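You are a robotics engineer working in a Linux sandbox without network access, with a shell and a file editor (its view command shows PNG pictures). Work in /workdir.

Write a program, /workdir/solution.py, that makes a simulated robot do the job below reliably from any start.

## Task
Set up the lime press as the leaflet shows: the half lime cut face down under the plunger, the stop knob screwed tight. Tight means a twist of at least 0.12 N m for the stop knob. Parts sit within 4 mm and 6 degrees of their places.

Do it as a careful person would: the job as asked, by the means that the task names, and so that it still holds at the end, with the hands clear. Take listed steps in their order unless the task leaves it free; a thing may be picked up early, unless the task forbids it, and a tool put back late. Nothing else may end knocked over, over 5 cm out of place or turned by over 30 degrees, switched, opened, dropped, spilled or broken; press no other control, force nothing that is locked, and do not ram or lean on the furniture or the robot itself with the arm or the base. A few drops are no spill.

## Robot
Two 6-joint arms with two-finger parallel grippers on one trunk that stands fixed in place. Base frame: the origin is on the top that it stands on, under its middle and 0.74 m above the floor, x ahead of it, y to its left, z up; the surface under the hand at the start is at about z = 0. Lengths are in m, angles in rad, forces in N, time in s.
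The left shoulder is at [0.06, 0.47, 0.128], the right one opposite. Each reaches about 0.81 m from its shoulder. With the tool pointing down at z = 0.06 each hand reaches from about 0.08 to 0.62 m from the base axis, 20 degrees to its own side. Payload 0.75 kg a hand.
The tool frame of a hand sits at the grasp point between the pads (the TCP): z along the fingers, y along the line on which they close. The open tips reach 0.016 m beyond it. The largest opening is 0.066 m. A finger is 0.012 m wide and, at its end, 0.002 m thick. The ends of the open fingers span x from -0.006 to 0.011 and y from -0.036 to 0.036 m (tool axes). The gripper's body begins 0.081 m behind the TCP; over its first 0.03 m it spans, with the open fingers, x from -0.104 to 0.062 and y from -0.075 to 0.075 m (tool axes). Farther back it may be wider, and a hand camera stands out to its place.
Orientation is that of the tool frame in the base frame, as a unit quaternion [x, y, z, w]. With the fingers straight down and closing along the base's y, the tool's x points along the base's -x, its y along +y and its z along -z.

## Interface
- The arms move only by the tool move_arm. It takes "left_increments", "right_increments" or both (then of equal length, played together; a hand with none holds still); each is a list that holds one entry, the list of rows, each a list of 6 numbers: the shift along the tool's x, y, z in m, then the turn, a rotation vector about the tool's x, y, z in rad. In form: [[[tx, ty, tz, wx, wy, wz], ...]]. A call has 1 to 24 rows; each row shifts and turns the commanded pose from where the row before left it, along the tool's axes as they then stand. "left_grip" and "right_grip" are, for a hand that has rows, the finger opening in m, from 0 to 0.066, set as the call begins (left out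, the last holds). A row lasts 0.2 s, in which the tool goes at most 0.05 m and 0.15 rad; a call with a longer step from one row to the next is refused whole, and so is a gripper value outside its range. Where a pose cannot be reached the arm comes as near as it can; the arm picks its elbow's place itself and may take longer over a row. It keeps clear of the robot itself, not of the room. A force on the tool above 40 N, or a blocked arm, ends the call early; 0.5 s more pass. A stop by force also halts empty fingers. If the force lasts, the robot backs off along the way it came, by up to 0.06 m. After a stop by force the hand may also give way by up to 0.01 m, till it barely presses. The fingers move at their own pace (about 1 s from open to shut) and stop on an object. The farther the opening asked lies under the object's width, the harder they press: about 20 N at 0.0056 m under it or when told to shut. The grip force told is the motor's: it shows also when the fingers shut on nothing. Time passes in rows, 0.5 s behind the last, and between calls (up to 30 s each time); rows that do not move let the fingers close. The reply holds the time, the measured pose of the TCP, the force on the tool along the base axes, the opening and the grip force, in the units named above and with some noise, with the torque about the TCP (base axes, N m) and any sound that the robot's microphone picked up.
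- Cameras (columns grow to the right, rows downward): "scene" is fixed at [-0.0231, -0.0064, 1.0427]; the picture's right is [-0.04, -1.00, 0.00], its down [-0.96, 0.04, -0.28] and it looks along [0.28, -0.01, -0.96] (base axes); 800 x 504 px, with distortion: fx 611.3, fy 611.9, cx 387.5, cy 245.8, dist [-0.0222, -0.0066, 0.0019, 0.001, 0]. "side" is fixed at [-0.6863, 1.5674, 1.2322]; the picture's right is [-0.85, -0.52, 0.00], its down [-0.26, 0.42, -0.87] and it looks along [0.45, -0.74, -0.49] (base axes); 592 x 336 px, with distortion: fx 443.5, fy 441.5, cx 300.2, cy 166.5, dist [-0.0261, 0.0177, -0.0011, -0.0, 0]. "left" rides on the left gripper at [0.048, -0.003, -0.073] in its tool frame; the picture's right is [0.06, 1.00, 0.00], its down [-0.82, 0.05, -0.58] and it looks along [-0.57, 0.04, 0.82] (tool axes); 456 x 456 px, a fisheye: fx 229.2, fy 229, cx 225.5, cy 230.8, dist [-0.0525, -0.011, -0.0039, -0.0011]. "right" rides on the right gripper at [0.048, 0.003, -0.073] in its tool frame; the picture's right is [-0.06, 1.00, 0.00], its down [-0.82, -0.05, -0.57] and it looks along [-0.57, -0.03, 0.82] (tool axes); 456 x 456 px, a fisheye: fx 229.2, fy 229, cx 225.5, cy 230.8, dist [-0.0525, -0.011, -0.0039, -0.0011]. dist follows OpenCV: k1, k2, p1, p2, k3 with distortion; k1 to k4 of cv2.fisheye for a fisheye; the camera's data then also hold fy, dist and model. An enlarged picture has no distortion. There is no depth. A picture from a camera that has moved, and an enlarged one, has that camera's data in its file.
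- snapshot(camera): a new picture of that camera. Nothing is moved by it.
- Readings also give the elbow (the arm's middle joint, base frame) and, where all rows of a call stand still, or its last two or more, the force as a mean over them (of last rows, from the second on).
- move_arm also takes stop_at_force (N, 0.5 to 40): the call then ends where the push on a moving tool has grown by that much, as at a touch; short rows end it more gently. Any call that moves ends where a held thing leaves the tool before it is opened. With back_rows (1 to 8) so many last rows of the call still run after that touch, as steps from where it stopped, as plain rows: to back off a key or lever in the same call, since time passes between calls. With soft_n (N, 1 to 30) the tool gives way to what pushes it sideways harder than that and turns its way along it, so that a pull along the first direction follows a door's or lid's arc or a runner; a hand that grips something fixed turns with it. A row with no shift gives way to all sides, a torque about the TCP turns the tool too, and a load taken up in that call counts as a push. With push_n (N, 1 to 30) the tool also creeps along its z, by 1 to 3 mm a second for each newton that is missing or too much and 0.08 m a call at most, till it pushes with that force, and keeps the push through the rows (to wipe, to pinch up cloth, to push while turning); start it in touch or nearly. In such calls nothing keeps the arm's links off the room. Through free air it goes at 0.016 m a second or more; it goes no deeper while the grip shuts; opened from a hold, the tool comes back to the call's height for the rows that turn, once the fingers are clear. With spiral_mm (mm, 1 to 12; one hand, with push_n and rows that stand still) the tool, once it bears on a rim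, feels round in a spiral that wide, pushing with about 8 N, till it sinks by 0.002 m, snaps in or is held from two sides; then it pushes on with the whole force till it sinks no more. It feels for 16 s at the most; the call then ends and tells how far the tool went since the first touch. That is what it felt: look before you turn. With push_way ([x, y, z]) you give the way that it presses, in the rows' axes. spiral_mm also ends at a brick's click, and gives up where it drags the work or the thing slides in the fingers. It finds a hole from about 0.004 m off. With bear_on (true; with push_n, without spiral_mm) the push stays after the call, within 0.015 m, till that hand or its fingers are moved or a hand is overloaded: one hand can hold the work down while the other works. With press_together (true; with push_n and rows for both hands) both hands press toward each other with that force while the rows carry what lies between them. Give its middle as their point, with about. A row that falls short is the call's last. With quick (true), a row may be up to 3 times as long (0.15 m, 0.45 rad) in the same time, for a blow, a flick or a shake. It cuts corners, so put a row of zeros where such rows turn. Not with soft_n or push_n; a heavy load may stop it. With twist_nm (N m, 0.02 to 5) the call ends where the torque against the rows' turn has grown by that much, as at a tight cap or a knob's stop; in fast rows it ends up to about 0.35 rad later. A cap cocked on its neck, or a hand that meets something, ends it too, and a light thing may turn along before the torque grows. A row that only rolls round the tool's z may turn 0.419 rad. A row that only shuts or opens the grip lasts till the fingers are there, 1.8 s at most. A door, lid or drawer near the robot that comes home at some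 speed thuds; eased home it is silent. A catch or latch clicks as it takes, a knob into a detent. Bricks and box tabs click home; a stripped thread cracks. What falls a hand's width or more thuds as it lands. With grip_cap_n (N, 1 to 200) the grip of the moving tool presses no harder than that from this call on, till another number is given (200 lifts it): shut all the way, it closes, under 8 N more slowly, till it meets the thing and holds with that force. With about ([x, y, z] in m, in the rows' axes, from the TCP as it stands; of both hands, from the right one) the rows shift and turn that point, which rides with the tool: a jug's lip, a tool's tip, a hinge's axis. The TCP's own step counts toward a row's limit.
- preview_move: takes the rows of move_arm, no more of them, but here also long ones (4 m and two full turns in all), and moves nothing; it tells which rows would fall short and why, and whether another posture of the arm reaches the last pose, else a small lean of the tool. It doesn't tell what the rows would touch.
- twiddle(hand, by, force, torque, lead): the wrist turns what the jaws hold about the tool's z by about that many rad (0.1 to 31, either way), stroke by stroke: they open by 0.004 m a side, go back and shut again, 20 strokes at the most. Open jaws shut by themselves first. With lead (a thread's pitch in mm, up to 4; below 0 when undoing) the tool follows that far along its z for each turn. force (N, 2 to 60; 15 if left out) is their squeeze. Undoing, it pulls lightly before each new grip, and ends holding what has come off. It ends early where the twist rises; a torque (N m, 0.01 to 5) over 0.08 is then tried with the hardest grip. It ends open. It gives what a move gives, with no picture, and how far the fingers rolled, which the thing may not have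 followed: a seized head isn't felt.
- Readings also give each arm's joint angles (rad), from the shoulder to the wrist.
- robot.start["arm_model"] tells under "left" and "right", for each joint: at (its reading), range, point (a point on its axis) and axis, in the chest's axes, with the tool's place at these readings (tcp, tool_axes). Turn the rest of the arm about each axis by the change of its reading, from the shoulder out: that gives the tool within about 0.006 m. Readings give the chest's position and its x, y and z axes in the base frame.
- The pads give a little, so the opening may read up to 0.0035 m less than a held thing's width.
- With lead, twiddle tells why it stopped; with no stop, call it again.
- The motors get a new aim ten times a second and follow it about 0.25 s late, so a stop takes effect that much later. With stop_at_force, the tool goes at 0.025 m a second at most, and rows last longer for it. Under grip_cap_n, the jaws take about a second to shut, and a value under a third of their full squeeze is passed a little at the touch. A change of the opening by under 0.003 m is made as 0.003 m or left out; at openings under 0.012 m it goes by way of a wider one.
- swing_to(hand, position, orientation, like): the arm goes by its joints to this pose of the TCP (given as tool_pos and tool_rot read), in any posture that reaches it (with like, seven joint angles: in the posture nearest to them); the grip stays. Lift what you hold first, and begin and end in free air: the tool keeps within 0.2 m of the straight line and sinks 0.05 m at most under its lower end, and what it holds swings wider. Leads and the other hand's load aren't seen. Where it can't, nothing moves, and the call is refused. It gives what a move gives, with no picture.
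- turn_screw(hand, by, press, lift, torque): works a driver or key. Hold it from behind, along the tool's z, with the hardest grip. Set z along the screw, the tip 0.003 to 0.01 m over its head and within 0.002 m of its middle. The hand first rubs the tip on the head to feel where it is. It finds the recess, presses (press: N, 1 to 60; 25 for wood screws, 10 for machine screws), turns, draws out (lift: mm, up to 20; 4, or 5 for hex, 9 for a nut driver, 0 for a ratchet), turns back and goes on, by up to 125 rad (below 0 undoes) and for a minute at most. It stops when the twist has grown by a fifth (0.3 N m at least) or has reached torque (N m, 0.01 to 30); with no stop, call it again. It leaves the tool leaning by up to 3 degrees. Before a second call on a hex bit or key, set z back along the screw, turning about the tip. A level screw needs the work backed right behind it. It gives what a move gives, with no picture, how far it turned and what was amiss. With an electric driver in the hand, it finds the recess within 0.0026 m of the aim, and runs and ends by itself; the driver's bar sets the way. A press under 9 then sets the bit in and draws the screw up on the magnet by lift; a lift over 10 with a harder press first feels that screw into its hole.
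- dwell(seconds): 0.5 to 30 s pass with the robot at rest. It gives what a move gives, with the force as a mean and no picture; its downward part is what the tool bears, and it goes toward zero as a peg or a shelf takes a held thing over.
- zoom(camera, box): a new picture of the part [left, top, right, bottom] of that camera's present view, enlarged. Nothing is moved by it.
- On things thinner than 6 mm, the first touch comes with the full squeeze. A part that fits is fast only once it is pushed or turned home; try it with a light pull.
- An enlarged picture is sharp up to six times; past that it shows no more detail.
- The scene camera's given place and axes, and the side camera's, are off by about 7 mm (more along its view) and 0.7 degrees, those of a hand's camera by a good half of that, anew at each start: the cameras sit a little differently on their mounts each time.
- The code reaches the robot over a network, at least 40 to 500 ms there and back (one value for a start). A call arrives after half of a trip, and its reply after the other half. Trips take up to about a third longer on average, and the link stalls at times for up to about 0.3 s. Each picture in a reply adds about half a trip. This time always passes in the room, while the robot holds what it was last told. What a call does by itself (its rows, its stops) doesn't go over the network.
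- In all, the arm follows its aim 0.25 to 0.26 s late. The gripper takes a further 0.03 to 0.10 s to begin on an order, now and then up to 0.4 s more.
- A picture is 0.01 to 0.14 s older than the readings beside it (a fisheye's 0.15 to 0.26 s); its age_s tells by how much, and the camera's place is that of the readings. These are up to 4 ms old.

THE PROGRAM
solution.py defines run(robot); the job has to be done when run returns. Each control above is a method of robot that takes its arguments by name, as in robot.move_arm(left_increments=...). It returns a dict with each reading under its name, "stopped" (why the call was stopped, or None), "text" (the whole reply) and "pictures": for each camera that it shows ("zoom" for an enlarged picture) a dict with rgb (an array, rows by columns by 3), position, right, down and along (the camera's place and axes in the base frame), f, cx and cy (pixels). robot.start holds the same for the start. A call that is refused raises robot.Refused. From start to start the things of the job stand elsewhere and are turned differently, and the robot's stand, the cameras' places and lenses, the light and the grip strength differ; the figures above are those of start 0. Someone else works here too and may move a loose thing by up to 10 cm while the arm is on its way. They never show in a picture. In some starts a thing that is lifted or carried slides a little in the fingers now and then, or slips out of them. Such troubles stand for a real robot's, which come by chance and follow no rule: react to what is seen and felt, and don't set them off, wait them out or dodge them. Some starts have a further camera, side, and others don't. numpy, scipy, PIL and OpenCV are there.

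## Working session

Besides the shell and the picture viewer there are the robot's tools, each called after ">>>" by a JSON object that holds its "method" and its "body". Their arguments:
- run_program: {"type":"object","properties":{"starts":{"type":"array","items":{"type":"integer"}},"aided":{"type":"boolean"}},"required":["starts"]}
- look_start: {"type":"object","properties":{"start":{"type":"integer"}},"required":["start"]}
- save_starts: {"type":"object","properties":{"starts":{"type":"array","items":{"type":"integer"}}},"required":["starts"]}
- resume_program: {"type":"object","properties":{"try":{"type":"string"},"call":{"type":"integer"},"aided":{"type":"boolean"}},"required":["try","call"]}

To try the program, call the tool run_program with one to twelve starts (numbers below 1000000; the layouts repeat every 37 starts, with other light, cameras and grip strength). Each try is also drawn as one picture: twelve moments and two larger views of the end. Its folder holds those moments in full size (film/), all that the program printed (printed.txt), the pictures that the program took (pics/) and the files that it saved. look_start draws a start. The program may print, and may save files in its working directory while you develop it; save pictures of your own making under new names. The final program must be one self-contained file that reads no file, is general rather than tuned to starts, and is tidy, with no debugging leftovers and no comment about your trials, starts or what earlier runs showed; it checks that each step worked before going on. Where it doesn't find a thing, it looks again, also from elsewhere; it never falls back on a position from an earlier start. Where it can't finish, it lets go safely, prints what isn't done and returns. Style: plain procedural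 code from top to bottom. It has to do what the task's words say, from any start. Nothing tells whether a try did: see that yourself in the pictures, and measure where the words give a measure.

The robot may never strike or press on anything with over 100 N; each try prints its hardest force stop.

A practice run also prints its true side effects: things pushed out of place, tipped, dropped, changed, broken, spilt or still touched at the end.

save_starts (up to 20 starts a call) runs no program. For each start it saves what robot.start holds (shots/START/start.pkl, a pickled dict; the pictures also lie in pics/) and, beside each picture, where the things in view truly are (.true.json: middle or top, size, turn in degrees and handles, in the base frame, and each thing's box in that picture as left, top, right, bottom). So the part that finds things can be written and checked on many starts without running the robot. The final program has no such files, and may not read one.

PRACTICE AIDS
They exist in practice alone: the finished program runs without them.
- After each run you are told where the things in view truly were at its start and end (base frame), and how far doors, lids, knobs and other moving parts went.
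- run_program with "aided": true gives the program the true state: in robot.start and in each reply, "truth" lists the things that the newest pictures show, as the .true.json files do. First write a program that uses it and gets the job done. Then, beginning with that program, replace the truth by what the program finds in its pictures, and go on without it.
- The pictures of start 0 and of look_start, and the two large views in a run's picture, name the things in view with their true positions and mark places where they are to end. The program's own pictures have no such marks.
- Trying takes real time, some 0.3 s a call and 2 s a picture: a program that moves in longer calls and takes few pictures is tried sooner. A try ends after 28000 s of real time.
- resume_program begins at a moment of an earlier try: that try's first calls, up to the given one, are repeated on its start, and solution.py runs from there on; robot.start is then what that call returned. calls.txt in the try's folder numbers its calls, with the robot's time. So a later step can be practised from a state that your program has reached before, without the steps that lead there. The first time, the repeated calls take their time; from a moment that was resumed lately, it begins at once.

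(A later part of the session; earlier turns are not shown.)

```bash
cd /workdir/dev && cat p08_see.py p09_travel.py p10_survey.py
```

```text
# ---------------------------------------------------------------- looking

LEAST_SHARE = {"base": 0.6, "board": 0.7, "glass": 0.45, "collar": 0.5, "strainer": 0.5, "lime": 0.5, "bar": 0.5,
               "knob": 0.5}


def take(camera, box=None):
    """A new picture, or an enlarged part of one, as a view."""
    if box is None:
        picture = now["robot"].snapshot(camera=camera)["pictures"][camera]
    else:
        picture = now["robot"].zoom(camera=camera, box=box)["pictures"]["zoom"]
    view = dict(view_of(picture, true_camera(camera)), camera=camera)
    for finger in at_fingers(FINGER_HULL, opening(camera)) if camera in arms else ():
        cover(view, carry(true_tool(camera), finger))
    return view


def close_up(view, point, radius):
    """An enlarged picture of so much round a point of this view."""
    rows, cols = view["open"].shape
    half = np.clip(radius * view["f"] / np.linalg.norm(point - view["pose"][:3, 3]), rows / 12, rows / 4.6)
    half = np.array([half * cols / rows, half])
    middle = np.clip(project(view, point), half + 1, [cols, rows] - half - 2)
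    return take(view["camera"], [int(v) for v in np.r_[middle - half, middle + half]])


def aim(view, name):
    """Brings a view up to what is now believed, ready for fitting this thing."""
    for hand, arm in arms.items():
        if arm["held"]:
            belief[arm["held"][0]] = true_tool(hand) @ arm["held"][1]
    view["pose"] = true_camera(view["camera"])
    view["blockers"] = [({"pieces": SHAPES["base"]["pieces"][1:]} if other == "base" else SHAPES[other], belief[other])
                        for other in SHAPES if other in belief and other not in (name, "board")
                        and np.linalg.norm(gap(belief[other], belief[name])[:3]) < 0.28]


def look(view, name, tries=0):
    """Fits a thing where it should be in the view and, if it is there, learns from it."""
    aim(view, name)
    links = links_of(view["camera"], name)
    before = links @ spread @ links.T
    trust = np.linalg.inv(before)
    pose, share, information = fit([view], SHAPES[name], belief[name], before, tries)
    if share < LEAST_SHARE[name]:
        return False
    sight = np.r_[pose[:3, 3] - view["pose"][:3, 3], 0, 0, 0] * (0.003 if name in ("base", "board") else 0.012)
    error = doubt_of(0.3 * MM, 0.25 * DEG) + np.outer(sight, sight)
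    damping = np.linalg.inv(np.eye(6) + (information - trust) @ error)
    after = np.linalg.inv(trust + damping @ (information - trust))
    learn(links, after @ damping @ information @ gap(pose, belief[name]), before, (after + after.T) / 2)
    return True


def look_at_held(view, hand):
    """Measures how the held thing sits in the fingers. The lime's round outline says too little of its lean."""
    name, tool = arms[hand]["held"][0], true_tool(hand)
    aim(view, name)
    axes, best = np.kron(np.eye(2), tool[:3, :3]), LEAST_SHARE[name]
    axes[:3, 3:] = np.cross(belief[name][:3, 3] - carry(tool, 10 * MM * UP), np.eye(3)) @ tool[:3, :3]
    for slip, swing, tries in ((2, 4, 0), (6, 12, 30), (6, 35, 90)):
        turn = np.full(3, 0.3) if name == "lime" else np.array([2, swing, 2])
        doubt = doubt_of(np.array([slip, 1, slip]) * MM, turn * DEG)
        pose, share, _ = fit([view], SHAPES[name], belief[name], axes @ doubt @ axes.T, tries)
        if share > best:
            arms[hand]["held"], best = (name, inverse(tool) @ pose), share + 0.05
        if best > LEAST_SHARE[name] + (0.1 if tries else 0.2):
            break
    return best > LEAST_SHARE[name]


def is_tumbled(name):
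    return belief[name][2, 2] < 0.75


def lowest_point(name, pose):
    downhill = -unit(UP - pose[:3, 2] * pose[2, 2])
    return min((carry(pose, piece["at"] + z * UP) + r * downhill
                for piece in SHAPES[name]["pieces"] for r, z in piece.get("corners", ())), key=lambda point: point[2])


def middle_of(name, pose):
    return carry(pose, max(body[4] for body in BODIES[name]) / 2 * MM * UP)


def resting(name, point, rot):
    """The pose of a part that is turned like this and lies on this point."""
    pose = pose_of(rot=rot)
    return shifted(pose, point - np.r_[middle_of(name, pose)[:2], lowest_point(name, pose)[2]])


def ground_under(point):
    """The point on the table, the board or the base's plate under this one."""
    tops = [BODIES[top][0][4] * MM for top in ("board", "base") if footprint(belief[top], BODIES[top][0], point[:2]) < 0]
    return np.r_[point[:2], max(tops, default=0)]


def rest_on_top(name):
    """Takes in that a loose part rests on the board or the table, and flat unless it leans on an edge or has tumbled.
    The lean of the lime follows from how far it overhangs."""
    pose, lowest, board = belief[name], lowest_point(name, belief[name]), (belief["board"], BODIES["board"][0])
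    edge = footprint(*board, pose[:2, 3])
    level, normal = 10 * MM * (edge < -5 * MM or edge < 5 * MM < lowest[2]), UP
    off = {top: footprint(belief[top], BODIES[top][0], carry(pose, skin_of(name))[:, :2]).min() > 3 * MM
           for top in ("board", "base")}
    if name == "lime" and -2 * MM < edge < 21 * MM:
        outward, lean = unit(footprint(*board, pose[:2, 3] + np.eye(2) * MM) - edge), np.arctan2(10 * MM, edge + 21 * MM)
        level, normal = 22.3 * MM * np.sin(lean), np.r_[outward * np.sin(lean), np.cos(lean)]
    links = np.zeros((3, len(spread)))
    if off["base"] and (level or off["board"]) and pose[2, 2] > (0.8 if name == "lime" else 0.95):
        links[:, block(name)] = np.eye(6)[2:5]
        miss = np.r_[level - pose[2, 3], np.cross(pose[:3, 2], normal)[:2]]
        error = np.array([0.2 * MM, 0.2 * DEG, 0.2 * DEG])
    else:
        links[0, block(name)] = np.r_[UP, np.cross(lowest - pose[:3, 3], UP)]
        floor = ground_under(lowest)[2] if is_tumbled(name) or level else 0
        links, miss, error = links[:1], np.array([floor - lowest[2]]), np.array([0.5 * MM])
    if abs(miss[0]) < (12 if off["base"] else 6) * MM:
        before = links @ spread @ links.T
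        after = np.linalg.inv(np.linalg.inv(before) + np.diag(error**-2))
        learn(links, after @ (miss / error**2), before, after)


def follow_base(view, play, tries=12):
    """Looks at the base, which may have been pushed by so much, and takes along what stands on it."""
    riders = {name: inverse(belief["base"]) @ belief[name] for name in now["placed"]}
    loosen("base", doubt_of((play, play, 0), (0, 0, 12 * play)))
    seen = look(view, "base", tries)
    for name, pose in riders.items():
        belief[name] = belief["base"] @ pose
    return seen


def suppose(camera, name, pose, doubt):
    """Starts anew with a thing whose place on the table is known only as this camera sees it."""
    believe(name, pose, doubt)
    links = links_of(camera, name)
    links[:, block(name)] = 0
    tie(name, -np.diag([1, 1, 0, 0, 0, 1]) @ links)


# ---------------------------------------------------------------- finding things by colour

CELL = 2 * MM
GRID = np.stack(np.meshgrid(np.arange(-0.04, 0.8, CELL), np.arange(-0.76, 0.44, CELL), indexing="ij"), axis=-1)
WORKPLACE = (np.linalg.norm(GRID - SHOULDER["right"][:2], axis=-1) < 0.72) & (GRID[..., 0] < 0.63)
LYING = doubt_of((6 * MM, 6 * MM, 5 * MM), (12 * DEG, 12 * DEG, 6 * DEG))
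ON_ITS_SIDE = doubt_of((6 * MM, 6 * MM, 3 * MM), (5 * DEG, 5 * DEG, 12 * DEG))


def from_above(view, height):
    """The view laid on the level at this height: green over red, green over blue and brightness, as logarithms
    from those of the wooden top, and where it shows anything."""
    pixels = project(view, np.dstack([GRID, np.full(GRID.shape[:2], height)]))
    shown = in_sight(view, pixels)
    flat = cv2.GaussianBlur(sampled(view["rgb"], pixels).astype(np.float32), (0, 0), 1)
    red, green, blue = np.log(flat + 8).transpose(2, 0, 1)
    tones = np.array([green - red, green - blue, green])
    wood = shown & (tones[0] < np.percentile(tones[0][shown], 20) + 0.05)
    return *(tones - np.median(tones[:, wood], axis=1)[:, None, None]), shown


def footprint(pose, body, points):
    """How far points on the table lie outside an upright solid."""
    x, half_x, half_y, radius, _ = np.array(body) * MM
    offset = np.abs((points - pose[:2, 3]) @ rot_z(heading(pose[:3, 0]))[:2, :2] - [x, 0]) - [half_x, half_y]
    return np.linalg.norm(np.maximum(offset, 0), axis=-1) + np.minimum(offset.max(axis=-1), 0) - radius


def colour_match(view, name):
    """Where the view, seen from above, has the colour of this thing and shows no other known one."""
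    level = {"board": 10, "base": 16, "glass": 35, "bar": 32}.get(name, 20) * MM
    green, yellow, bright, free = from_above(view, level)
    grey = (green > 0.08) & (green < 0.27) & (yellow < -0.1)
    board, tint = np.zeros_like(free), (0.19, -0.26)
    if "board" in belief and name != "board":
        board = footprint(belief["board"], BODIES["board"][0], GRID) < 0
        if (board & free & grey).any():
            tint = [np.median(tone[board & free & grey]) for tone in (green, yellow)]
    glassy = cv2.GaussianBlur(np.clip(green - yellow * tint[0] / tint[1], -0.03, 0.08), (0, 0), 1.5)
    glassy -= np.clip(cv2.blur(np.minimum(glassy, 0.03), (61, 61)), 0, None)
    _, labels, stats, _ = cv2.connectedComponentsWithStats((bright < -0.45).astype(np.uint8))
    match = {
        "board": grey & (np.abs(bright) < 0.27),
        "base": (green > 0.25) & (yellow < 0.2),
        "lime": (green > 0.2) & (yellow > 0.25),
        "collar": (green < 0.15) & (yellow > 0.25),
        "bar": (green > 0.3) & (yellow < 0.2) | (green < -0.13),
        "knob": (labels > 0) & (stats[labels, cv2.CC_STAT_AREA] * CELL**2 < 0.002),
        "strainer": (bright > -0.55) & (yellow < -0.1) & (green < np.where(board, tint[0] - 0.03, 0.2)),
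        "glass": (bright > -0.4) & (glassy > 0.022) & (green < 0.36) & (yellow < 0.1),
    }[name] & free & WORKPLACE
    eye = view["pose"][:3, 3]
    grounds = ("board",) if name in ("bar", "glass", "strainer") else ("board", "base")
    others = [(belief[other], body) for other in BODIES if other in belief and other not in (name, *grounds)
              for body in BODIES[other]]
    for pose, body in others + now["room"] + ROBOT:
        for height in (pose[2, 3], pose[2, 3] + min(body[4] * MM, 0.2)):
            match &= footprint(pose, body, eye[:2] + (GRID - eye[:2]) * (eye[2] - height) / (eye[2] - level)) > 3 * MM
    return match.astype(np.float32)


def spots(match, body):
    """The few poses on the table at which the match best fills a solid's footprint but not its surroundings."""
    reach = int((np.hypot(body[1], body[2]) + body[3] + 25) * MM / CELL)
    near = np.stack(np.indices((2 * reach + 1,) * 2), axis=-1) * CELL - reach * CELL
    turns = np.arange(0, 180, 4) * DEG if body[1] else [0]
    scores = []
    for turn in turns:
        outside = footprint(pose_of(rot=rot_z(turn)), body, near)
        core, ring = outside < 0, (outside > 10 * MM) & (outside < 24 * MM)
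        scores.append(cv2.filter2D(match, -1, (core / core.sum() - 0.7 * ring / ring.sum()).astype(np.float32)))
    best, found = cv2.GaussianBlur(np.max(scores, axis=0), (0, 0), 2), []
    while len(found) < 3 and best.max() > 0.25:
        cell = np.unravel_index(np.argmax(best), best.shape)
        found.append(pose_of([*GRID[cell], 0], rot_z(turns[np.argmax([score[cell] for score in scores])])))
        best[np.linalg.norm(GRID - GRID[cell], axis=-1) < max(reach * CELL, 35 * MM)] = 0
    return found


def make_out(view, name, spot):
    """Looks for a part that lies on a spot in any way: upright, upside down or on its side."""
    believe(name, spot, LYING)
    aim(view, name)
    ways = [(0, 0, LYING), (np.pi, 0, LYING)] + [(np.pi / 2, turn, ON_ITS_SIDE) for turn in np.arange(12) * np.pi / 6]
    choices = []
    for tilt, turn, doubt in ways[:2] if name == "lime" else ways:
        guess = resting(name, spot[:3, 3], rot_z(heading(spot[:3, 0]) + turn) @ rot_x(tilt))
        pose, share, _ = fit([view], SHAPES[name], guess, doubt, 12 if doubt is ON_ITS_SIDE else 24)
        choices.append(((share - 0.4) * len(trace(view, SHAPES[name], pose)[0]), pose))
    suppose(view["camera"], name, max(choices, key=lambda choice: choice[0])[1], LYING)
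    if look(view, name):
        return True
    del belief[name]
    return False


def pick_out(view, name, fallen):
    """Looks for a thing all over a view, by its colour and then by its edges."""
    view["pose"] = true_camera(view["camera"])
    for spot in spots(colour_match(view, name), BODIES[name][0]):
        loose = name not in ("board", "base")
        if loose and "board" in belief:
            spot[2, 3] = np.interp(footprint(belief["board"], BODIES["board"][0], spot[:2, 3]), (-0.01, 0.03), (0.01, 0))
        suppose(view["camera"], name, spot, LYING if loose else ON_TABLE)
        size = np.abs(skin_of(name)).max()
        near = view if name == "board" else close_up(view, spot[:3, 3] + 0.02 * UP, 0.8 * size + 0.03)
        if not (make_out(near, name, spot) if fallen else look(near, name, 30)):
            continue
        if loose and "board" in belief and "base" in belief:
            rest_on_top(name)
        if not loose or -12 * MM < lowest_point(name, belief[name])[2] < 30 * MM:
            return True
    belief.pop(name, None)
    return False


def map_room(view):
    """Takes the wall where the wooden top ends on the right, and the leaflet, as solids to keep clear of."""
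    green, yellow, bright, shown = from_above(view, 0)
    wood = (np.abs(green) < 0.035) & (np.abs(yellow) < 0.08) & (np.abs(bright) < 0.35) & shown
    wall = GRID[0, np.argmax(wood.sum(axis=0) > 60), 1]
    now["room"] = [(pose_of((0, wall - 0.5, 0)), (0, 2000, 500, 0, 1000))]
    paper = (bright > 0.2) & (yellow < -0.1) & shown & (GRID[..., 0] > 0.3) & (GRID[..., 1] > wall + 0.05)
    paper = cv2.morphologyEx(paper.astype(np.uint8), cv2.MORPH_CLOSE, np.ones((5, 5)))
    count, labels, stats, _ = cv2.connectedComponentsWithStats(cv2.morphologyEx(paper, cv2.MORPH_OPEN, np.ones((7, 7))))
    if count > 1 and stats[1:, cv2.CC_STAT_AREA].max() * CELL**2 > 0.01:
        sheet = GRID[labels == 1 + np.argmax(stats[1:, cv2.CC_STAT_AREA])]
        front = sheet[:, 0].min()
        right = sheet[sheet[:, 0] < front + 0.05, 1].min()
        now["room"].append((pose_of((front + 0.2, right + 0.21, 0)), (0, 200, 215, 0, 270)))


# ---------------------------------------------------------------- getting about

LOOSE_THINGS = (np.eye(4), (0, 2000, 2000, 0, 65))
RISES = [rise * UP for rise in (0.02, 0.06, 0.11, 0.17)]
ASIDES = [rot_z(a) @ shift for a in np.arange(8) * np.pi / 4 for shift in ((0.06, 0, 0.005), (0.12, 0, 0.05))]


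def anchor(hand):
    """Gives the arm its present pose outright, so that later rows start from a known command."""
    q = joints(hand) + np.mean(friction_band(hand, joints(hand)), axis=0)
    tool = tool_at(hand, q)
    try:
        now["reading"] = now["robot"].swing_to(
            hand=hand, position=tool[:3, 3].tolist(), orientation=Rotation.from_matrix(tool[:3, :3]).as_quat().tolist(),
            like=np.insert(q * READ_SIGNS[hand], 2, 0).tolist())
        arms[hand].update(command=q, trim=np.zeros(6), adrift=False)
    except now["robot"].Refused:
        pass


def toil(hand, path, skin, things, least, budget=np.inf):
    """How long and how narrow a path is. The last solid only counts as narrow; the others must leave the least room."""
    total = 0.0
    for q in path:
        room = clearances(hand, q, skin, things)
        total += 1 + 10 * np.exp(-max(room.min(), 0) / (8 * MM))
        if total > budget or np.any((room < least)[:-1]):
            return np.inf
    return total


def ways_out(hand, tool, skin, things, wander):
    """Short ways from a pose, as joint readings with their toil: up, then aside, then so many in any direction."""
    first = joints_for(hand, tool)
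    ways, dice = [(0.0, [first])], np.random.default_rng(0)

    def extend(cost, path, leg, margin):
        if joint_room(np.array(leg)).min() > min(0, joint_room(first).min() - 0.02):
            least = np.minimum(clearances(hand, path[-1], skin, things) - 1.5 * MM, margin)
            cost += 2 + toil(hand, leg, skin, things, least)
            ways.extend([(cost, path + leg + leg[-1:])] if cost < np.inf else [])

    for shifts, margin in ((RISES, 2 * MM), (ASIDES, 8 * MM)):
        for cost, path in list(ways):
            start = true_tool(hand, path[-1])
            for shift in shifts:
                extend(cost, path, straight(hand, start, shifted(start, shift), 12 * MM), margin)
    for _ in range(wander):
        cost, path = ways[dice.integers(len(ways))]
        extend(cost, path, steps_between(hand, path[-1], path[-1] + dice.normal(0, 0.2, 6), 12 * MM), 10 * MM)
    return ways


def route(hand, goal, wander):
    """Joint readings that lead to the goal: out of the present place, across, and in again. An empty hand keeps high."""
    held = arms[hand]["held"]
    skin, things = hand_skin(opening(hand), held), solids(also=[TABLE if held else LOOSE_THINGS])
    outs, backs = (ways_out(hand, end, skin, things, wander) for end in (true_tool(hand), goal))
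    pairs = [(out_cost + back_cost, 0.3 * np.linalg.norm(out[-1] - back[-1]) / (18 * MM), out, back)
             for out_cost, out in outs for back_cost, back in backs]
    pairs.sort(key=lambda pair: pair[0] + pair[1])
    lowest, best = np.inf, None
    for count, (cost, length, out, back) in enumerate(pairs[:200] + pairs[200::len(pairs) // 400 + 1]):
        if cost + length > lowest or best and count > 120:
            break
        across = steps_between(hand, out[-1], back[-1], 18 * MM)
        cost += toil(hand, across, skin, things, min(3 * len(across) - 3, 12) * MM, lowest - cost)
        if cost < lowest:
            lowest, best = cost, out[1:] + across + back[::-1][1:]
    return best


def travel(hand, goal):
    """Goes to a pose by a clear way, if there is one. Tells whether it got there."""
    if arms[hand]["adrift"] or np.abs(arms[hand]["trim"]).max() > 0.018:
        anchor(hand)
    path = route(hand, goal, 0) or route(hand, goal, 500)
    return path is not None and follow(hand, path)


def park(hand):
    """Takes the hand to its own side, where it hides nothing."""
    side = np.sign(SHOULDER[hand][1])
    goal = pose_of((0.3, 0.43 * side, 0.38), pointing(-15 * DEG * side, 12 * DEG))
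    if "base" in belief:
        travel(hand, goal) or travel(hand, goal)
    else:
        tool = true_tool(hand)
        glide(hand, shifted(tool, max(0.29 - tool[2, 3], 0.01) * UP), 20 * MM)
        glide(hand, goal, 25 * MM)
    anchor(hand)


def lookout(hand, point, distance, side):
    """A comfortable pose from which the hand's camera sees a point from this far, and from so far to one side."""
    skin, things = hand_skin(opening(hand), arms[hand]["held"]), solids()
    choices = []
    for turn in np.arange(-120, 121, 15) * DEG:
        for tilt in np.array([-15, 0, 15, 30]) * DEG:
            rot = pointing(heading(point - SHOULDER[hand]) + turn, tilt)
            sight = rot @ unit(np.array([-0.3, 0, 0.95]))
            tool = pose_of(point - distance * sight - rot @ arms[hand]["mount"][:3, 3], rot)
            cost = awkwardness(hand, [tool, shifted(tool, -0.02 * UP)], skin, things)
            choices.append((cost + 0.6 * abs(turn - side) + abs(tilt - 30 * DEG * abs(side)), tool))
    return min(choices, key=lambda choice: choice[0])[1]


# ---------------------------------------------------------------- the survey

def find(names, attempts=5, fallen=False):
    """Finds things anew: with the scene camera, then with the right hand's from several sides."""
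    missing = list(names)
    for attempt in range(attempts):
        if attempt == 0:
            view = take("scene")
        elif "board" in belief:
            middle = belief["board"][:3, 3] + [0, (0, 0.12, -0.12, 0)[attempt - 1], 0]
            travel("right", lookout("right", middle, 0.36, (0, 0.5, -0.5, 1)[attempt - 1]))
            view = take("right")
        else:
            view = take("right")
        if not now["room"]:
            map_room(view)
        for name in missing:
            belief.pop(name, None)
        missing = [name for name in missing if not pick_out(view, name, fallen)]
        if not missing:
            return True
    return False


def calibrate(hand):
    """Learns the arm's joint offsets from the base and the board, seen from three sides."""
    sure = 0
    for side in (0, 1, -1, 0.4, -0.4):
        travel(hand, lookout(hand, belief["base"][:3, 3] + 0.06 * UP, 0.26 if sure else 0.34, side))
        view = take(hand)
        for name in ("board", "base"):
            doubt = spread.copy()
            if look(view, name, 20 if sure else 60):
                if not sure:
                    spread[:] = doubt
                    look(view, name)
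                sure += name == "base"
        if sure == 3:
            break
    return sure > 1


def face_threaded_post(hand):
    """Turns the base's frame so that its x points at the post with the thread."""
    lead = 0.0
    for side in (None, 0.8, -0.8, 0):
        if side is not None:
            travel(hand, lookout(hand, belief["base"][:3, 3] + 0.14 * UP, 0.22, side))
        view = take(hand)
        look(view, "base")
        for end in (1, -1):
            top = belief["base"] @ pose_of((end * POST_X, 0, 0.15))
            near = close_up(view, carry(top, 0.02 * UP), 0.04)
            threaded, plain = (fit([near], tip, top, doubt_of(1.2 * MM, 0.5 * DEG), 12)[1] for tip in POST_TIPS)
            lead += end * (threaded - plain) * (min(threaded, plain) > 0)
        if abs(lead) > 0.35:
            break
    if lead < 0:
        belief["base"] = belief["base"] @ pose_of(rot=rot_z(np.pi))
```

```bash
cd /workdir/dev && cat p11_handle.py p12_knob.py p13_run.py
```

```text
# ---------------------------------------------------------------- taking and setting down

STACK = ["base", "glass", "collar", "strainer", "lime", "bar", "knob"]
# The height of the fingertips on each part and its width there in mm, and the squeeze in N.
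GRIPS = {"glass": (44, 51.6, 10), "collar": (9.5, 58, 10), "strainer": (10, 58, 10), "lime": (4.5, 45, 4.5),
         "bar": (45, 39.6, 18), "knob": (11, 28, 16)}
# How high each part sits over the underside of the one below, and how deep it goes into or over it, in mm.
SEATS = {"glass": (17.5, 8), "collar": (53, 7), "strainer": (14.8, 7), "lime": (13.2, 5), "bar": (25.5, 60),
         "knob": (53.3, 13)}
# To turn a tumbled part over: the height at which it is gripped and how far from the TCP in mm, and the lean in
# degrees from which it rights itself.
TURNING = {"glass": (40, 4, 20), "collar": (11, 13, 68), "strainer": (9, 13, 70), "lime": (2, 7, 55),
           "bar": (51, 8, 16), "knob": (20, 10, 12)}
AZIMUTHS = np.arange(0, 360, 6) * DEG
HOVER = 35 * MM
THREAD_START = 178.3 * MM


def grip_on(name, azimuth, tilt):
    """The tool's pose in a part's frame, with the part's axis through the pads; through their ends if it is upright."""
    rot = pointing(azimuth, tilt)
    height, pad = GRIPS[name][0], (7 * np.sin(tilt), 0, 15)
    if is_tumbled(name):
        height, pad = TURNING[name][0], (0, 0, TURNING[name][1])
    return pose_of((height * UP - rot @ pad) * MM, rot)


def lifted(tool, rise):
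    """The tool's pose raised in the plane between the fingers."""
    return shifted(tool, rise * unit(UP - tool[2, 1] * tool[:3, 1]))


def seat_of(name):
    """Where a part of the stack belongs, going by the one below it."""
    below = belief[STACK[STACK.index(name) - 1]]
    point = carry(below, SEATS[name][0] * MM * UP)
    if name == "bar":
        point[:2] = belief["base"][:2, 3]
    if name == "knob":
        point = carry(belief["base"], (POST_X, 0, THREAD_START))
    return pose_of(point, belief["base"][:3, :3])


def costs_round(hand, pose, grip, rise, skin, things, step=1):
    """The awkwardness of a grip on a part at this pose, and above it, for each turn about the part's axis."""
    here, costs = joints(hand), []
    for turn in AZIMUTHS[::step]:
        tool = pose @ pose_of(rot=rot_z(turn)) @ grip
        costs.append(awkwardness(hand, [tool, lifted(tool, rise)], skin, things)
                     + 0.05 * np.linalg.norm(joints_for(hand, tool) - here))
    return np.array(costs)


def free_spots(name):
    """A few level places on the board or beside it where a part has room."""
    points, size = GRID[::5, ::5].reshape(-1, 2), np.abs(skin_of(name)[:, :2]).max() + 12 * MM
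    others = [(belief[other], body) for other in BODIES if other in belief and other not in (name, "board")
              for body in BODIES[other]]
    room = np.min([footprint(pose, body, points) for pose, body in others + ROBOT + now["room"]], axis=0) - size
    edge = footprint(belief["board"], BODIES["board"][0], points)
    merit = np.minimum(room, 0.07) - 0.4 * np.linalg.norm(points - belief["board"][:2, 3], axis=1)
    merit[(room < 0) | (np.abs(edge) < size) | (edge > 0.15) | (points[:, 0] < 0.12)] = -np.inf
    found = []
    while len(found) < 5 and merit.max() > -np.inf:
        found.append(points[np.argmax(merit)])
        merit[np.linalg.norm(points - found[-1], axis=1) < 0.07] = -np.inf
    return [ground_under(point) for point in found]


def best_rest(hand, name, grip, places):
    """The cost and the tool's pose for leaving a part so that it stands upright, or else so that it lies ready for
    another turn. The part may have to fall the last bit, where the hand's body would touch the table first."""
    skin, things, steady = hand_skin(min(GRIPS[name][1] + 9, 66) * MM), solids([name]), TURNING[name][2]
    choices = [(1e6, None)]
    for lean, cost in ((0, 0), (steady / 2, 1), (steady, 2), (180 if name == "lime" else 90, 15)):
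        for sign in (1, -1) if lean % 180 else (1,):
            tool = resting(name, np.zeros(3), rot_of(sign * lean * DEG * grip[:3, 1])) @ grip
            fall = max(0, 10 * MM - carry(tool, HAND_SKIN)[:, 2].min())
            for place in places if fall < 30 * MM else ():
                for turn in AZIMUTHS[::3]:
                    goal = pose_of(place + fall * UP, rot_z(turn)) @ tool
                    choices.append((awkwardness(hand, [goal, shifted(goal, HOVER * UP)], skin, things)
                                    + cost + fall / (2.5 * MM), goal))
    return min(choices, key=lambda choice: choice[0])


def best_grip(hand, name):
    """The cost and the grip that suit best both where the part lies and where it is to go."""
    skin, choices = hand_skin(min(GRIPS[name][1] + 20, 66) * MM), [(1e6, None)]
    around, around_seat, places = solids(), solids([name]), free_spots(name)
    for tilt in (np.arange(-165, 166, 5) if is_tumbled(name) else np.arange(0, 46, 5)) * DEG:
        grip = grip_on(name, 0, tilt)
        costs = costs_round(hand, belief[name], grip, HOVER, skin, around)
        if not is_tumbled(name):
            there = costs_round(hand, seat_of(name), grip, (SEATS[name][1] + 16) * MM, skin, around_seat)
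            costs += np.minimum(there, np.roll(there, len(there) // 2)) if name == "bar" else there.min()
            costs += 0.6 * (tilt - 28 * DEG)**2
        elif costs.min() < 8:
            costs += best_rest(hand, name, grip, places)[0]
        else:
            continue
        choices.append((costs.min(), grip_on(name, AZIMUTHS[np.argmin(costs)], tilt)))
    return min(choices, key=lambda choice: choice[0])


def holding(hand):
    return abs(opening(hand) / MM - GRIPS[arms[hand]["held"][0]][1] + 1.5) < 4.5


def let_go(hand):
    """Opens the fingers and draws the hand up. Where a rim keeps them from opening, it tries a little higher."""
    name, held = arms[hand]["held"]
    width, lost = min(GRIPS[name][1] + 9, 66) * MM, not holding(hand)
    for _ in range(3):
        set_fingers(hand, width)
        if opening(hand) > width - 2.5 * MM:
            break
        set_fingers(hand, 0, GRIPS[name][2])
        glide(hand, shifted(true_tool(hand), 3 * MM * UP), 1.5 * MM)
    believe(name, true_tool(hand) @ held, doubt_of(2.5 * MM, 4 * DEG))
    if lost:
        del belief[name]
    arms[hand]["held"] = None
    glide(hand, lifted(true_tool(hand), HOVER), 5 * MM)


def lower(hand, goal, gap_left):
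    """Lowers the held part till it hangs just over its seat, and no farther than lets the fingers open."""
    skin, things = hand_skin(opening(hand) + 6 * MM), solids()
    while gap_left < 7 * MM and clearances(hand, joints_for(hand, shifted(goal, gap_left * UP)), skin, things).min() < 0:
        gap_left += 0.5 * MM
    goal = shifted(goal, gap_left * UP)
    glide(hand, goal, 2.5 * MM, touching=True)
    short = true_tool(hand)[2, 3] - goal[2, 3]
    if short > 1.5 * MM:
        glide(hand, shifted(goal, -min(short, 5 * MM) * UP), 2.5 * MM, touching=True)
    return holding(hand)


def put_down(hand):
    """Empties the hand: what it still holds is left on a free spot, as nearly upright as can be."""
    for _ in range(3):
        name, held = arms[hand]["held"]
        goal = best_rest(hand, name, inverse(held), free_spots(name))[1] if holding(hand) else None
        if goal is not None and travel(hand, shifted(goal, HOVER * UP)):
            check_hold(hand)
            if np.linalg.norm(gap(held, arms[hand]["held"][1]) * [1, 1, 1, 0.03, 0.03, 0.03]) < 4 * MM:
                lower(hand, goal, 0.5 * MM)
                break
    let_go(hand)


def pick(hand, name):
    """Takes up a part in a way that lets it be set in its place, or be turned upright if it has tumbled."""
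    _, width, force = GRIPS[name]
    set_fingers(hand, (width + 20) * MM)
    for rise, play, lean in ((0.09, 5 * MM, 5 * DEG), (HOVER, 2 * MM, 0.5 * DEG)):
        cost, grip = best_grip(hand, name)
        if cost > (60 if rise == HOVER else 1e5):
            return False
        above = [lifted(belief[name] @ grip, r) for r in np.linspace(rise, HOVER, 4)]
        if not travel(hand, next((tool for tool in above if joint_room(joints_for(hand, tool)).min() >= 0), above[-1])):
            return False
        loosen("board", doubt_of((1 * MM, 1 * MM, 0), (0, 0, 0.3 * DEG)))
        loosen(name, doubt_of((play, play, 0.2 * play), lean))
        view = take(hand)
        look(view, "board")
        if not look(view, name, 20):
            return False
        if width < 50:
            look(close_up(view, middle_of(name, belief[name]), 0.04), name)
        rest_on_top(name)
    goal = belief[name] @ grip
    settle(hand, lifted(goal, HOVER), 2 * MM, 2)
    if not (glide(hand, lifted(goal, 11 * MM), 5 * MM) and glide(hand, goal, 3 * MM) and settle(hand, goal, 1.4 * MM)):
        return False
    above = lifted(true_tool(hand), HOVER)
    held = inverse(true_tool(hand)) @ belief[name]
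    set_fingers(hand, 0, force)
    held[1, 3] -= carry(held, GRIPS[name][0] * MM * UP)[1]
    arms[hand]["held"] = name, held
    if not holding(hand):
        let_go(hand)
        return False
    if glide(hand, above, 5 * MM) and check_hold(hand):
        return True
    put_down(hand)
    return False


def check_hold(hand, guides=()):
    """Measures the held part and the things it is to be set on. Gives those of them all that it saw."""
    name, view = arms[hand]["held"][0], take(hand)
    if not (holding(hand) and look_at_held(view, hand)):
        return []
    seen = [guide for guide in guides if look(view, guide, 12)]
    if name in ("lime", "knob"):
        near = close_up(view, carry(belief[name], 5 * MM * UP), 0.033)
        look_at_held(near, hand)
        if "strainer" in seen and name == "lime":
            look(near, "strainer")
    return [name] + seen


def bring(hand, name):
    """Brings the held part over its seat, checking both by eye. Gives the tool's pose for the part in its seat."""
    depth, guides, looks = SEATS[name][1] * MM, ["base"] + now["placed"][-2:], 0
    skin, step = hand_skin(min(GRIPS[name][1] + 9, 66) * MM), len(AZIMUTHS) // 2 if name == "bar" else 1
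    for _ in range(8):
        grip = inverse(arms[hand]["held"][1])
        turn = heading(true_tool(hand)[:3, 1]) - heading((seat_of(name) @ grip)[:3, 1])
        goal = seat_of(name) @ pose_of(rot=rot_z(np.pi * round(turn / np.pi) if name == "bar" else turn)) @ grip
        above = shifted(goal, (depth + 7 * MM) * UP)
        if looks > 1 and is_near(hand, above, (0.3 + 0.7 * looks) * MM):
            return goal
        if is_near(hand, above, 14 * MM) and in_reach(hand, above):
            settle(hand, above, 1.2 * MM, 2)
        else:
            costs = costs_round(hand, seat_of(name), grip, depth + 12 * MM, skin, solids(), step)
            goal = seat_of(name) @ pose_of(rot=rot_z(AZIMUTHS[::step][np.argmin(costs)])) @ grip
            if costs.min() > 200 or not travel(hand, shifted(goal, (depth + 16 * MM) * UP)):
                return None
        seen = check_hold(hand, guides)
        if not seen:
            return None
        looks += len(seen) > 1
    return None


def start_on_thread(hand, goal):
    """Presses the held knob over the post's tip, feeling round for it if need be. Tells whether it went on."""
    low = shifted(goal, -4 * MM * UP)
    glide(hand, shifted(goal, 7 * MM * UP), 2.5 * MM)
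    glide(hand, low, 1.5 * MM, touching=True)
    for radius in (0, 1.5 * MM, 2.5 * MM, 3.5 * MM):
        if radius:
            ring = [shifted(low, radius * rot_z(a)[:, 0]) for a in np.arange(20) * np.pi / 10] + [low]
            follow(hand, [joints_for(hand, pose) for pose in ring], touching=True)
        if true_tool(hand)[2, 3] < goal[2, 3] + 2.4 * MM:
            break
    return bool(check_hold(hand, ["base", "bar"])) and abs(belief["knob"][2, 3] - seat_of("knob")[2, 3]) < 2.6 * MM


def see_in_place(hand, name, play=1 * MM):
    """Looks for a part where it belongs, and tells whether it is thereabouts."""
    view = take(hand)
    follow_base(view, play)
    seat = seat_of(name)
    if name == "knob":
        believe(name, shifted(seat, -3 * MM * UP), doubt_of((1 * MM, 1 * MM, 3 * MM), 0.5 * DEG))
        view = close_up(view, carry(seat, 12 * MM * UP), 0.035)
    else:
        facing = heading(belief[name][:3, 0]) if name in belief else heading(seat[:3, 0])
        believe(name, pose_of(seat[:3, 3], rot_z(facing)), doubt_of(3 * MM, 4 * DEG))
    tie(name, np.diag([1, 1, 1, 0, 0, 0]) @ np.eye(len(spread))[block("base")])
    return look(view, name, 20)


def is_seated(name):
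    miss = belief[name][:3, 3] - seat_of(name)[:3, 3]
    high_enough = miss[2] > (-9 if name == "knob" else -2.5) * MM
    return (np.linalg.norm(miss[:2]) < 3.6 * MM and miss[2] < 2.5 * MM and high_enough
            and angle_between(belief[name][:3, 2], UP) < (8 if name == "lime" else 5) * DEG)


def set_in_place(name):
    """Puts one part in its place with the right hand, and looks whether it sits there. A part that has tumbled is
    only turned and put down again."""
    tumbled = is_tumbled(name)
    if not pick("right", name):
        return False
    goal = None if tumbled else bring("right", name)
    fall = (3.5 if name == "lime" else 1.2) * MM
    if goal is None or not (start_on_thread("right", goal) if name == "knob" else lower("right", goal, fall)):
        put_down("right")
        return False
    let_go("right")
    return see_in_place("right", name) and is_seated(name)


def study(name, spot):
    """Looks closely, from one side and if need be from the other, how a part lies on a spot."""
    for side in (0.9, -0.9):
        travel("right", lookout("right", spot[:3, 3] + 0.02 * UP, 0.2, side))
        view = take("right")
        follow_base(view, 1 * MM)
        near = close_up(view, spot[:3, 3] + 0.02 * UP, 0.8 * np.abs(skin_of(name)).max() + 0.025)
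        if make_out(near, name, spot) and lowest_point(name, belief[name])[2] > spot[2, 3] - 8 * MM:
            return True
    belief.pop(name, None)
    return False


def relocate(name):
    """Looks for a part on the table, then on the press, then on the table again from nearer by."""
    for attempts in (1, 0, 5):
        if not attempts:
            if study(name, seat_of(name)):
                return
            continue
        park("right")
        if find([name], attempts, fallen=True):
            pose = belief[name]
            if study(name, pose_of(ground_under(middle_of(name, pose)), rot_z(heading(pose[:3, 0])))):
                rest_on_top(name)
                return


def take_stock():
    """After a setback: sees where the base now is, whether the last part placed still sits, and where the next is."""
    park("right")
    view = take("scene")
    follow_base(view, 25 * MM, 60)
    loosen("board", doubt_of((10 * MM, 10 * MM, 0), (0, 0, 3 * DEG)))
    look(view, "board", 20)
    for side in (0.4, -0.4):
        travel("right", lookout("right", belief["base"][:3, 3] + 0.1 * UP, 0.24, side))
        if all(see_in_place("right", name, 4 * MM) and is_seated(name) for name in now["placed"][-1:]):
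            break
    else:
        belief.pop(now["placed"].pop())
        return
    follow_base(take("right"), 4 * MM)
    for name in STACK[len(now["placed"]) + 1:][:1]:
        relocate(name)


# ---------------------------------------------------------------- screwing the stop knob down

STROKE = 2.6
TIGHT = 0.12


def screwing_pose(hand, tilt):
    """The pose at which a stroke begins: the tool's axis through the knob's head, the wrist rolled back."""
    head = carry(belief["knob"], 20 * MM * UP)
    rot = pointing(heading(head - SHOULDER[hand]), tilt) @ rot_z(-STROKE)
    return pose_of(head - 6 * MM * rot[:, 2], rot)


def screwing_plan():
    """The hand that can best turn the knob, and the least lean with which it reaches there."""
    skin, things, choices = hand_skin(44 * MM), solids(["knob"]), []
    for hand in SHOULDER:
        for tilt in np.arange(0, 25) * DEG:
            tool = screwing_pose(hand, tilt)
            cost = awkwardness(hand, [tool, shifted(tool, 25 * MM * UP)], skin, things)
            choices.append((cost + 12 * tilt + 0.3 * (hand == "left"), hand, tilt))
    return min(choices)[1:]


def roll(hand, angle, step, **options):
    """Turns the last joint alone to this angle."""
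    start = arms[hand]["command"]
    count = int(abs(angle - start[5]) / step) + 1
    return send(hand, list(np.linspace(start, np.r_[start[:5], angle], count + 1)[1:]), **options)


def twist(hand, count):
    """The mean of so many readings of the torque on the last joint, with its friction."""
    felt = []
    for _ in range(count):
        felt.append(-true_tool(hand)[:3, 2] @ now["reading"][hand + "_ft_torque"])
        send(hand, [])
    return np.mean(felt)


def bear_down(hand, depth):
    """Presses the knob down, which keeps the base from sliding and lets the hand follow the thread."""
    glide(hand, shifted(true_tool(hand), -depth * UP), 2 * MM, touching=True)


def grip_knob(hand, tilt):
    """Centres the open fingers on the knob and shuts them lightly."""
    for _ in range(4):
        if not see_in_place(hand, "knob", 2 * MM):
            return False
        goal = screwing_pose(hand, tilt)
        far = np.linalg.norm(gap(goal, true_tool(hand))[:3]) > 12 * MM
        settle(hand, goal, 0.9 * MM)
        if not far:
            break
    set_fingers(hand, 0, 12)
    return abs(opening(hand) - 27 * MM) < 4 * MM


def wring(hand, idle):
    """Turns on a little with the hardest grip. Gives the twist that this took, beyond the idle one."""
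    set_fingers(hand, 0)
    bear_down(hand, 14 * MM)
    for _ in range(9):
        roll(hand, arms[hand]["command"][5] + 0.04, 0.02)
        felt = twist(hand, 5) - idle
        if felt > 1.7 * TIGHT:
            break
    return (felt + twist(hand, 5) - idle) / 2


def screw_down(hand, tilt):
    """Turns the knob stroke by stroke, and tells whether it got tight."""
    idle = [0.04]
    for _ in range(14):
        if not grip_knob(hand, tilt):
            return False
        bear_down(hand, 8 * MM)
        while arms[hand]["command"][5] < STROKE - 0.1:
            through = roll(hand, min(arms[hand]["command"][5] + 1.3, STROKE), 0.06, twist_nm=0.06)
            felt = twist(hand, 3)
            if through and felt < 0.1:
                idle.append(felt)
                continue
            if wring(hand, np.mean(idle)) > 1.15 * TIGHT:
                return True
            break
        set_fingers(hand, 42 * MM)
        roll(hand, -STROKE, 0.13)
    return False


def tighten():
    """Screws the knob tight with the hand that suits, and takes that hand away."""
    hand, tilt = screwing_plan()
    if hand == "left":
        park("right")
        calibrate("left")
    set_fingers(hand, 42 * MM)
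    tight = travel(hand, shifted(screwing_pose(hand, tilt), 25 * MM * UP)) and screw_down(hand, tilt)
    set_fingers(hand, 42 * MM)
    glide(hand, shifted(true_tool(hand), 25 * MM * UP), 5 * MM)
    park(hand)
    return tight


# ---------------------------------------------------------------- the job

SETBACKS = 16


def assemble():
    """Sets the parts in their places in the leaflet's order, from the first that is missing. Tells whether all sit."""
    for name in STACK[len(now["placed"]) + 1:]:
        checkpoint(name)
        if not (name in belief and (is_seated(name) or set_in_place(name))):
            return False
        now["placed"].append(name)
    checkpoint("screw")
    return True


def run(robot):
    begin(robot)
    for hand in SHOULDER:
        park(hand)
    things = ["board", "base", "lime", "collar", "bar", "knob", "strainer", "glass"]
    if not find(things):
        print("Not done: could not find the", ", ".join(name for name in things if name not in belief))
        return
    if not calibrate("right"):
        print("Not done: the hand's camera could not make out the base")
        return
    face_threaded_post("right")
    for _ in range(SETBACKS):
        if assemble() and tighten():
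            return
        take_stock()
    park("right")
    print("Not done: the stop knob is not tight")
    for name in STACK[len(now["placed"]) + 1:]:
        print("Not done: the", name, "is not in its place")
```

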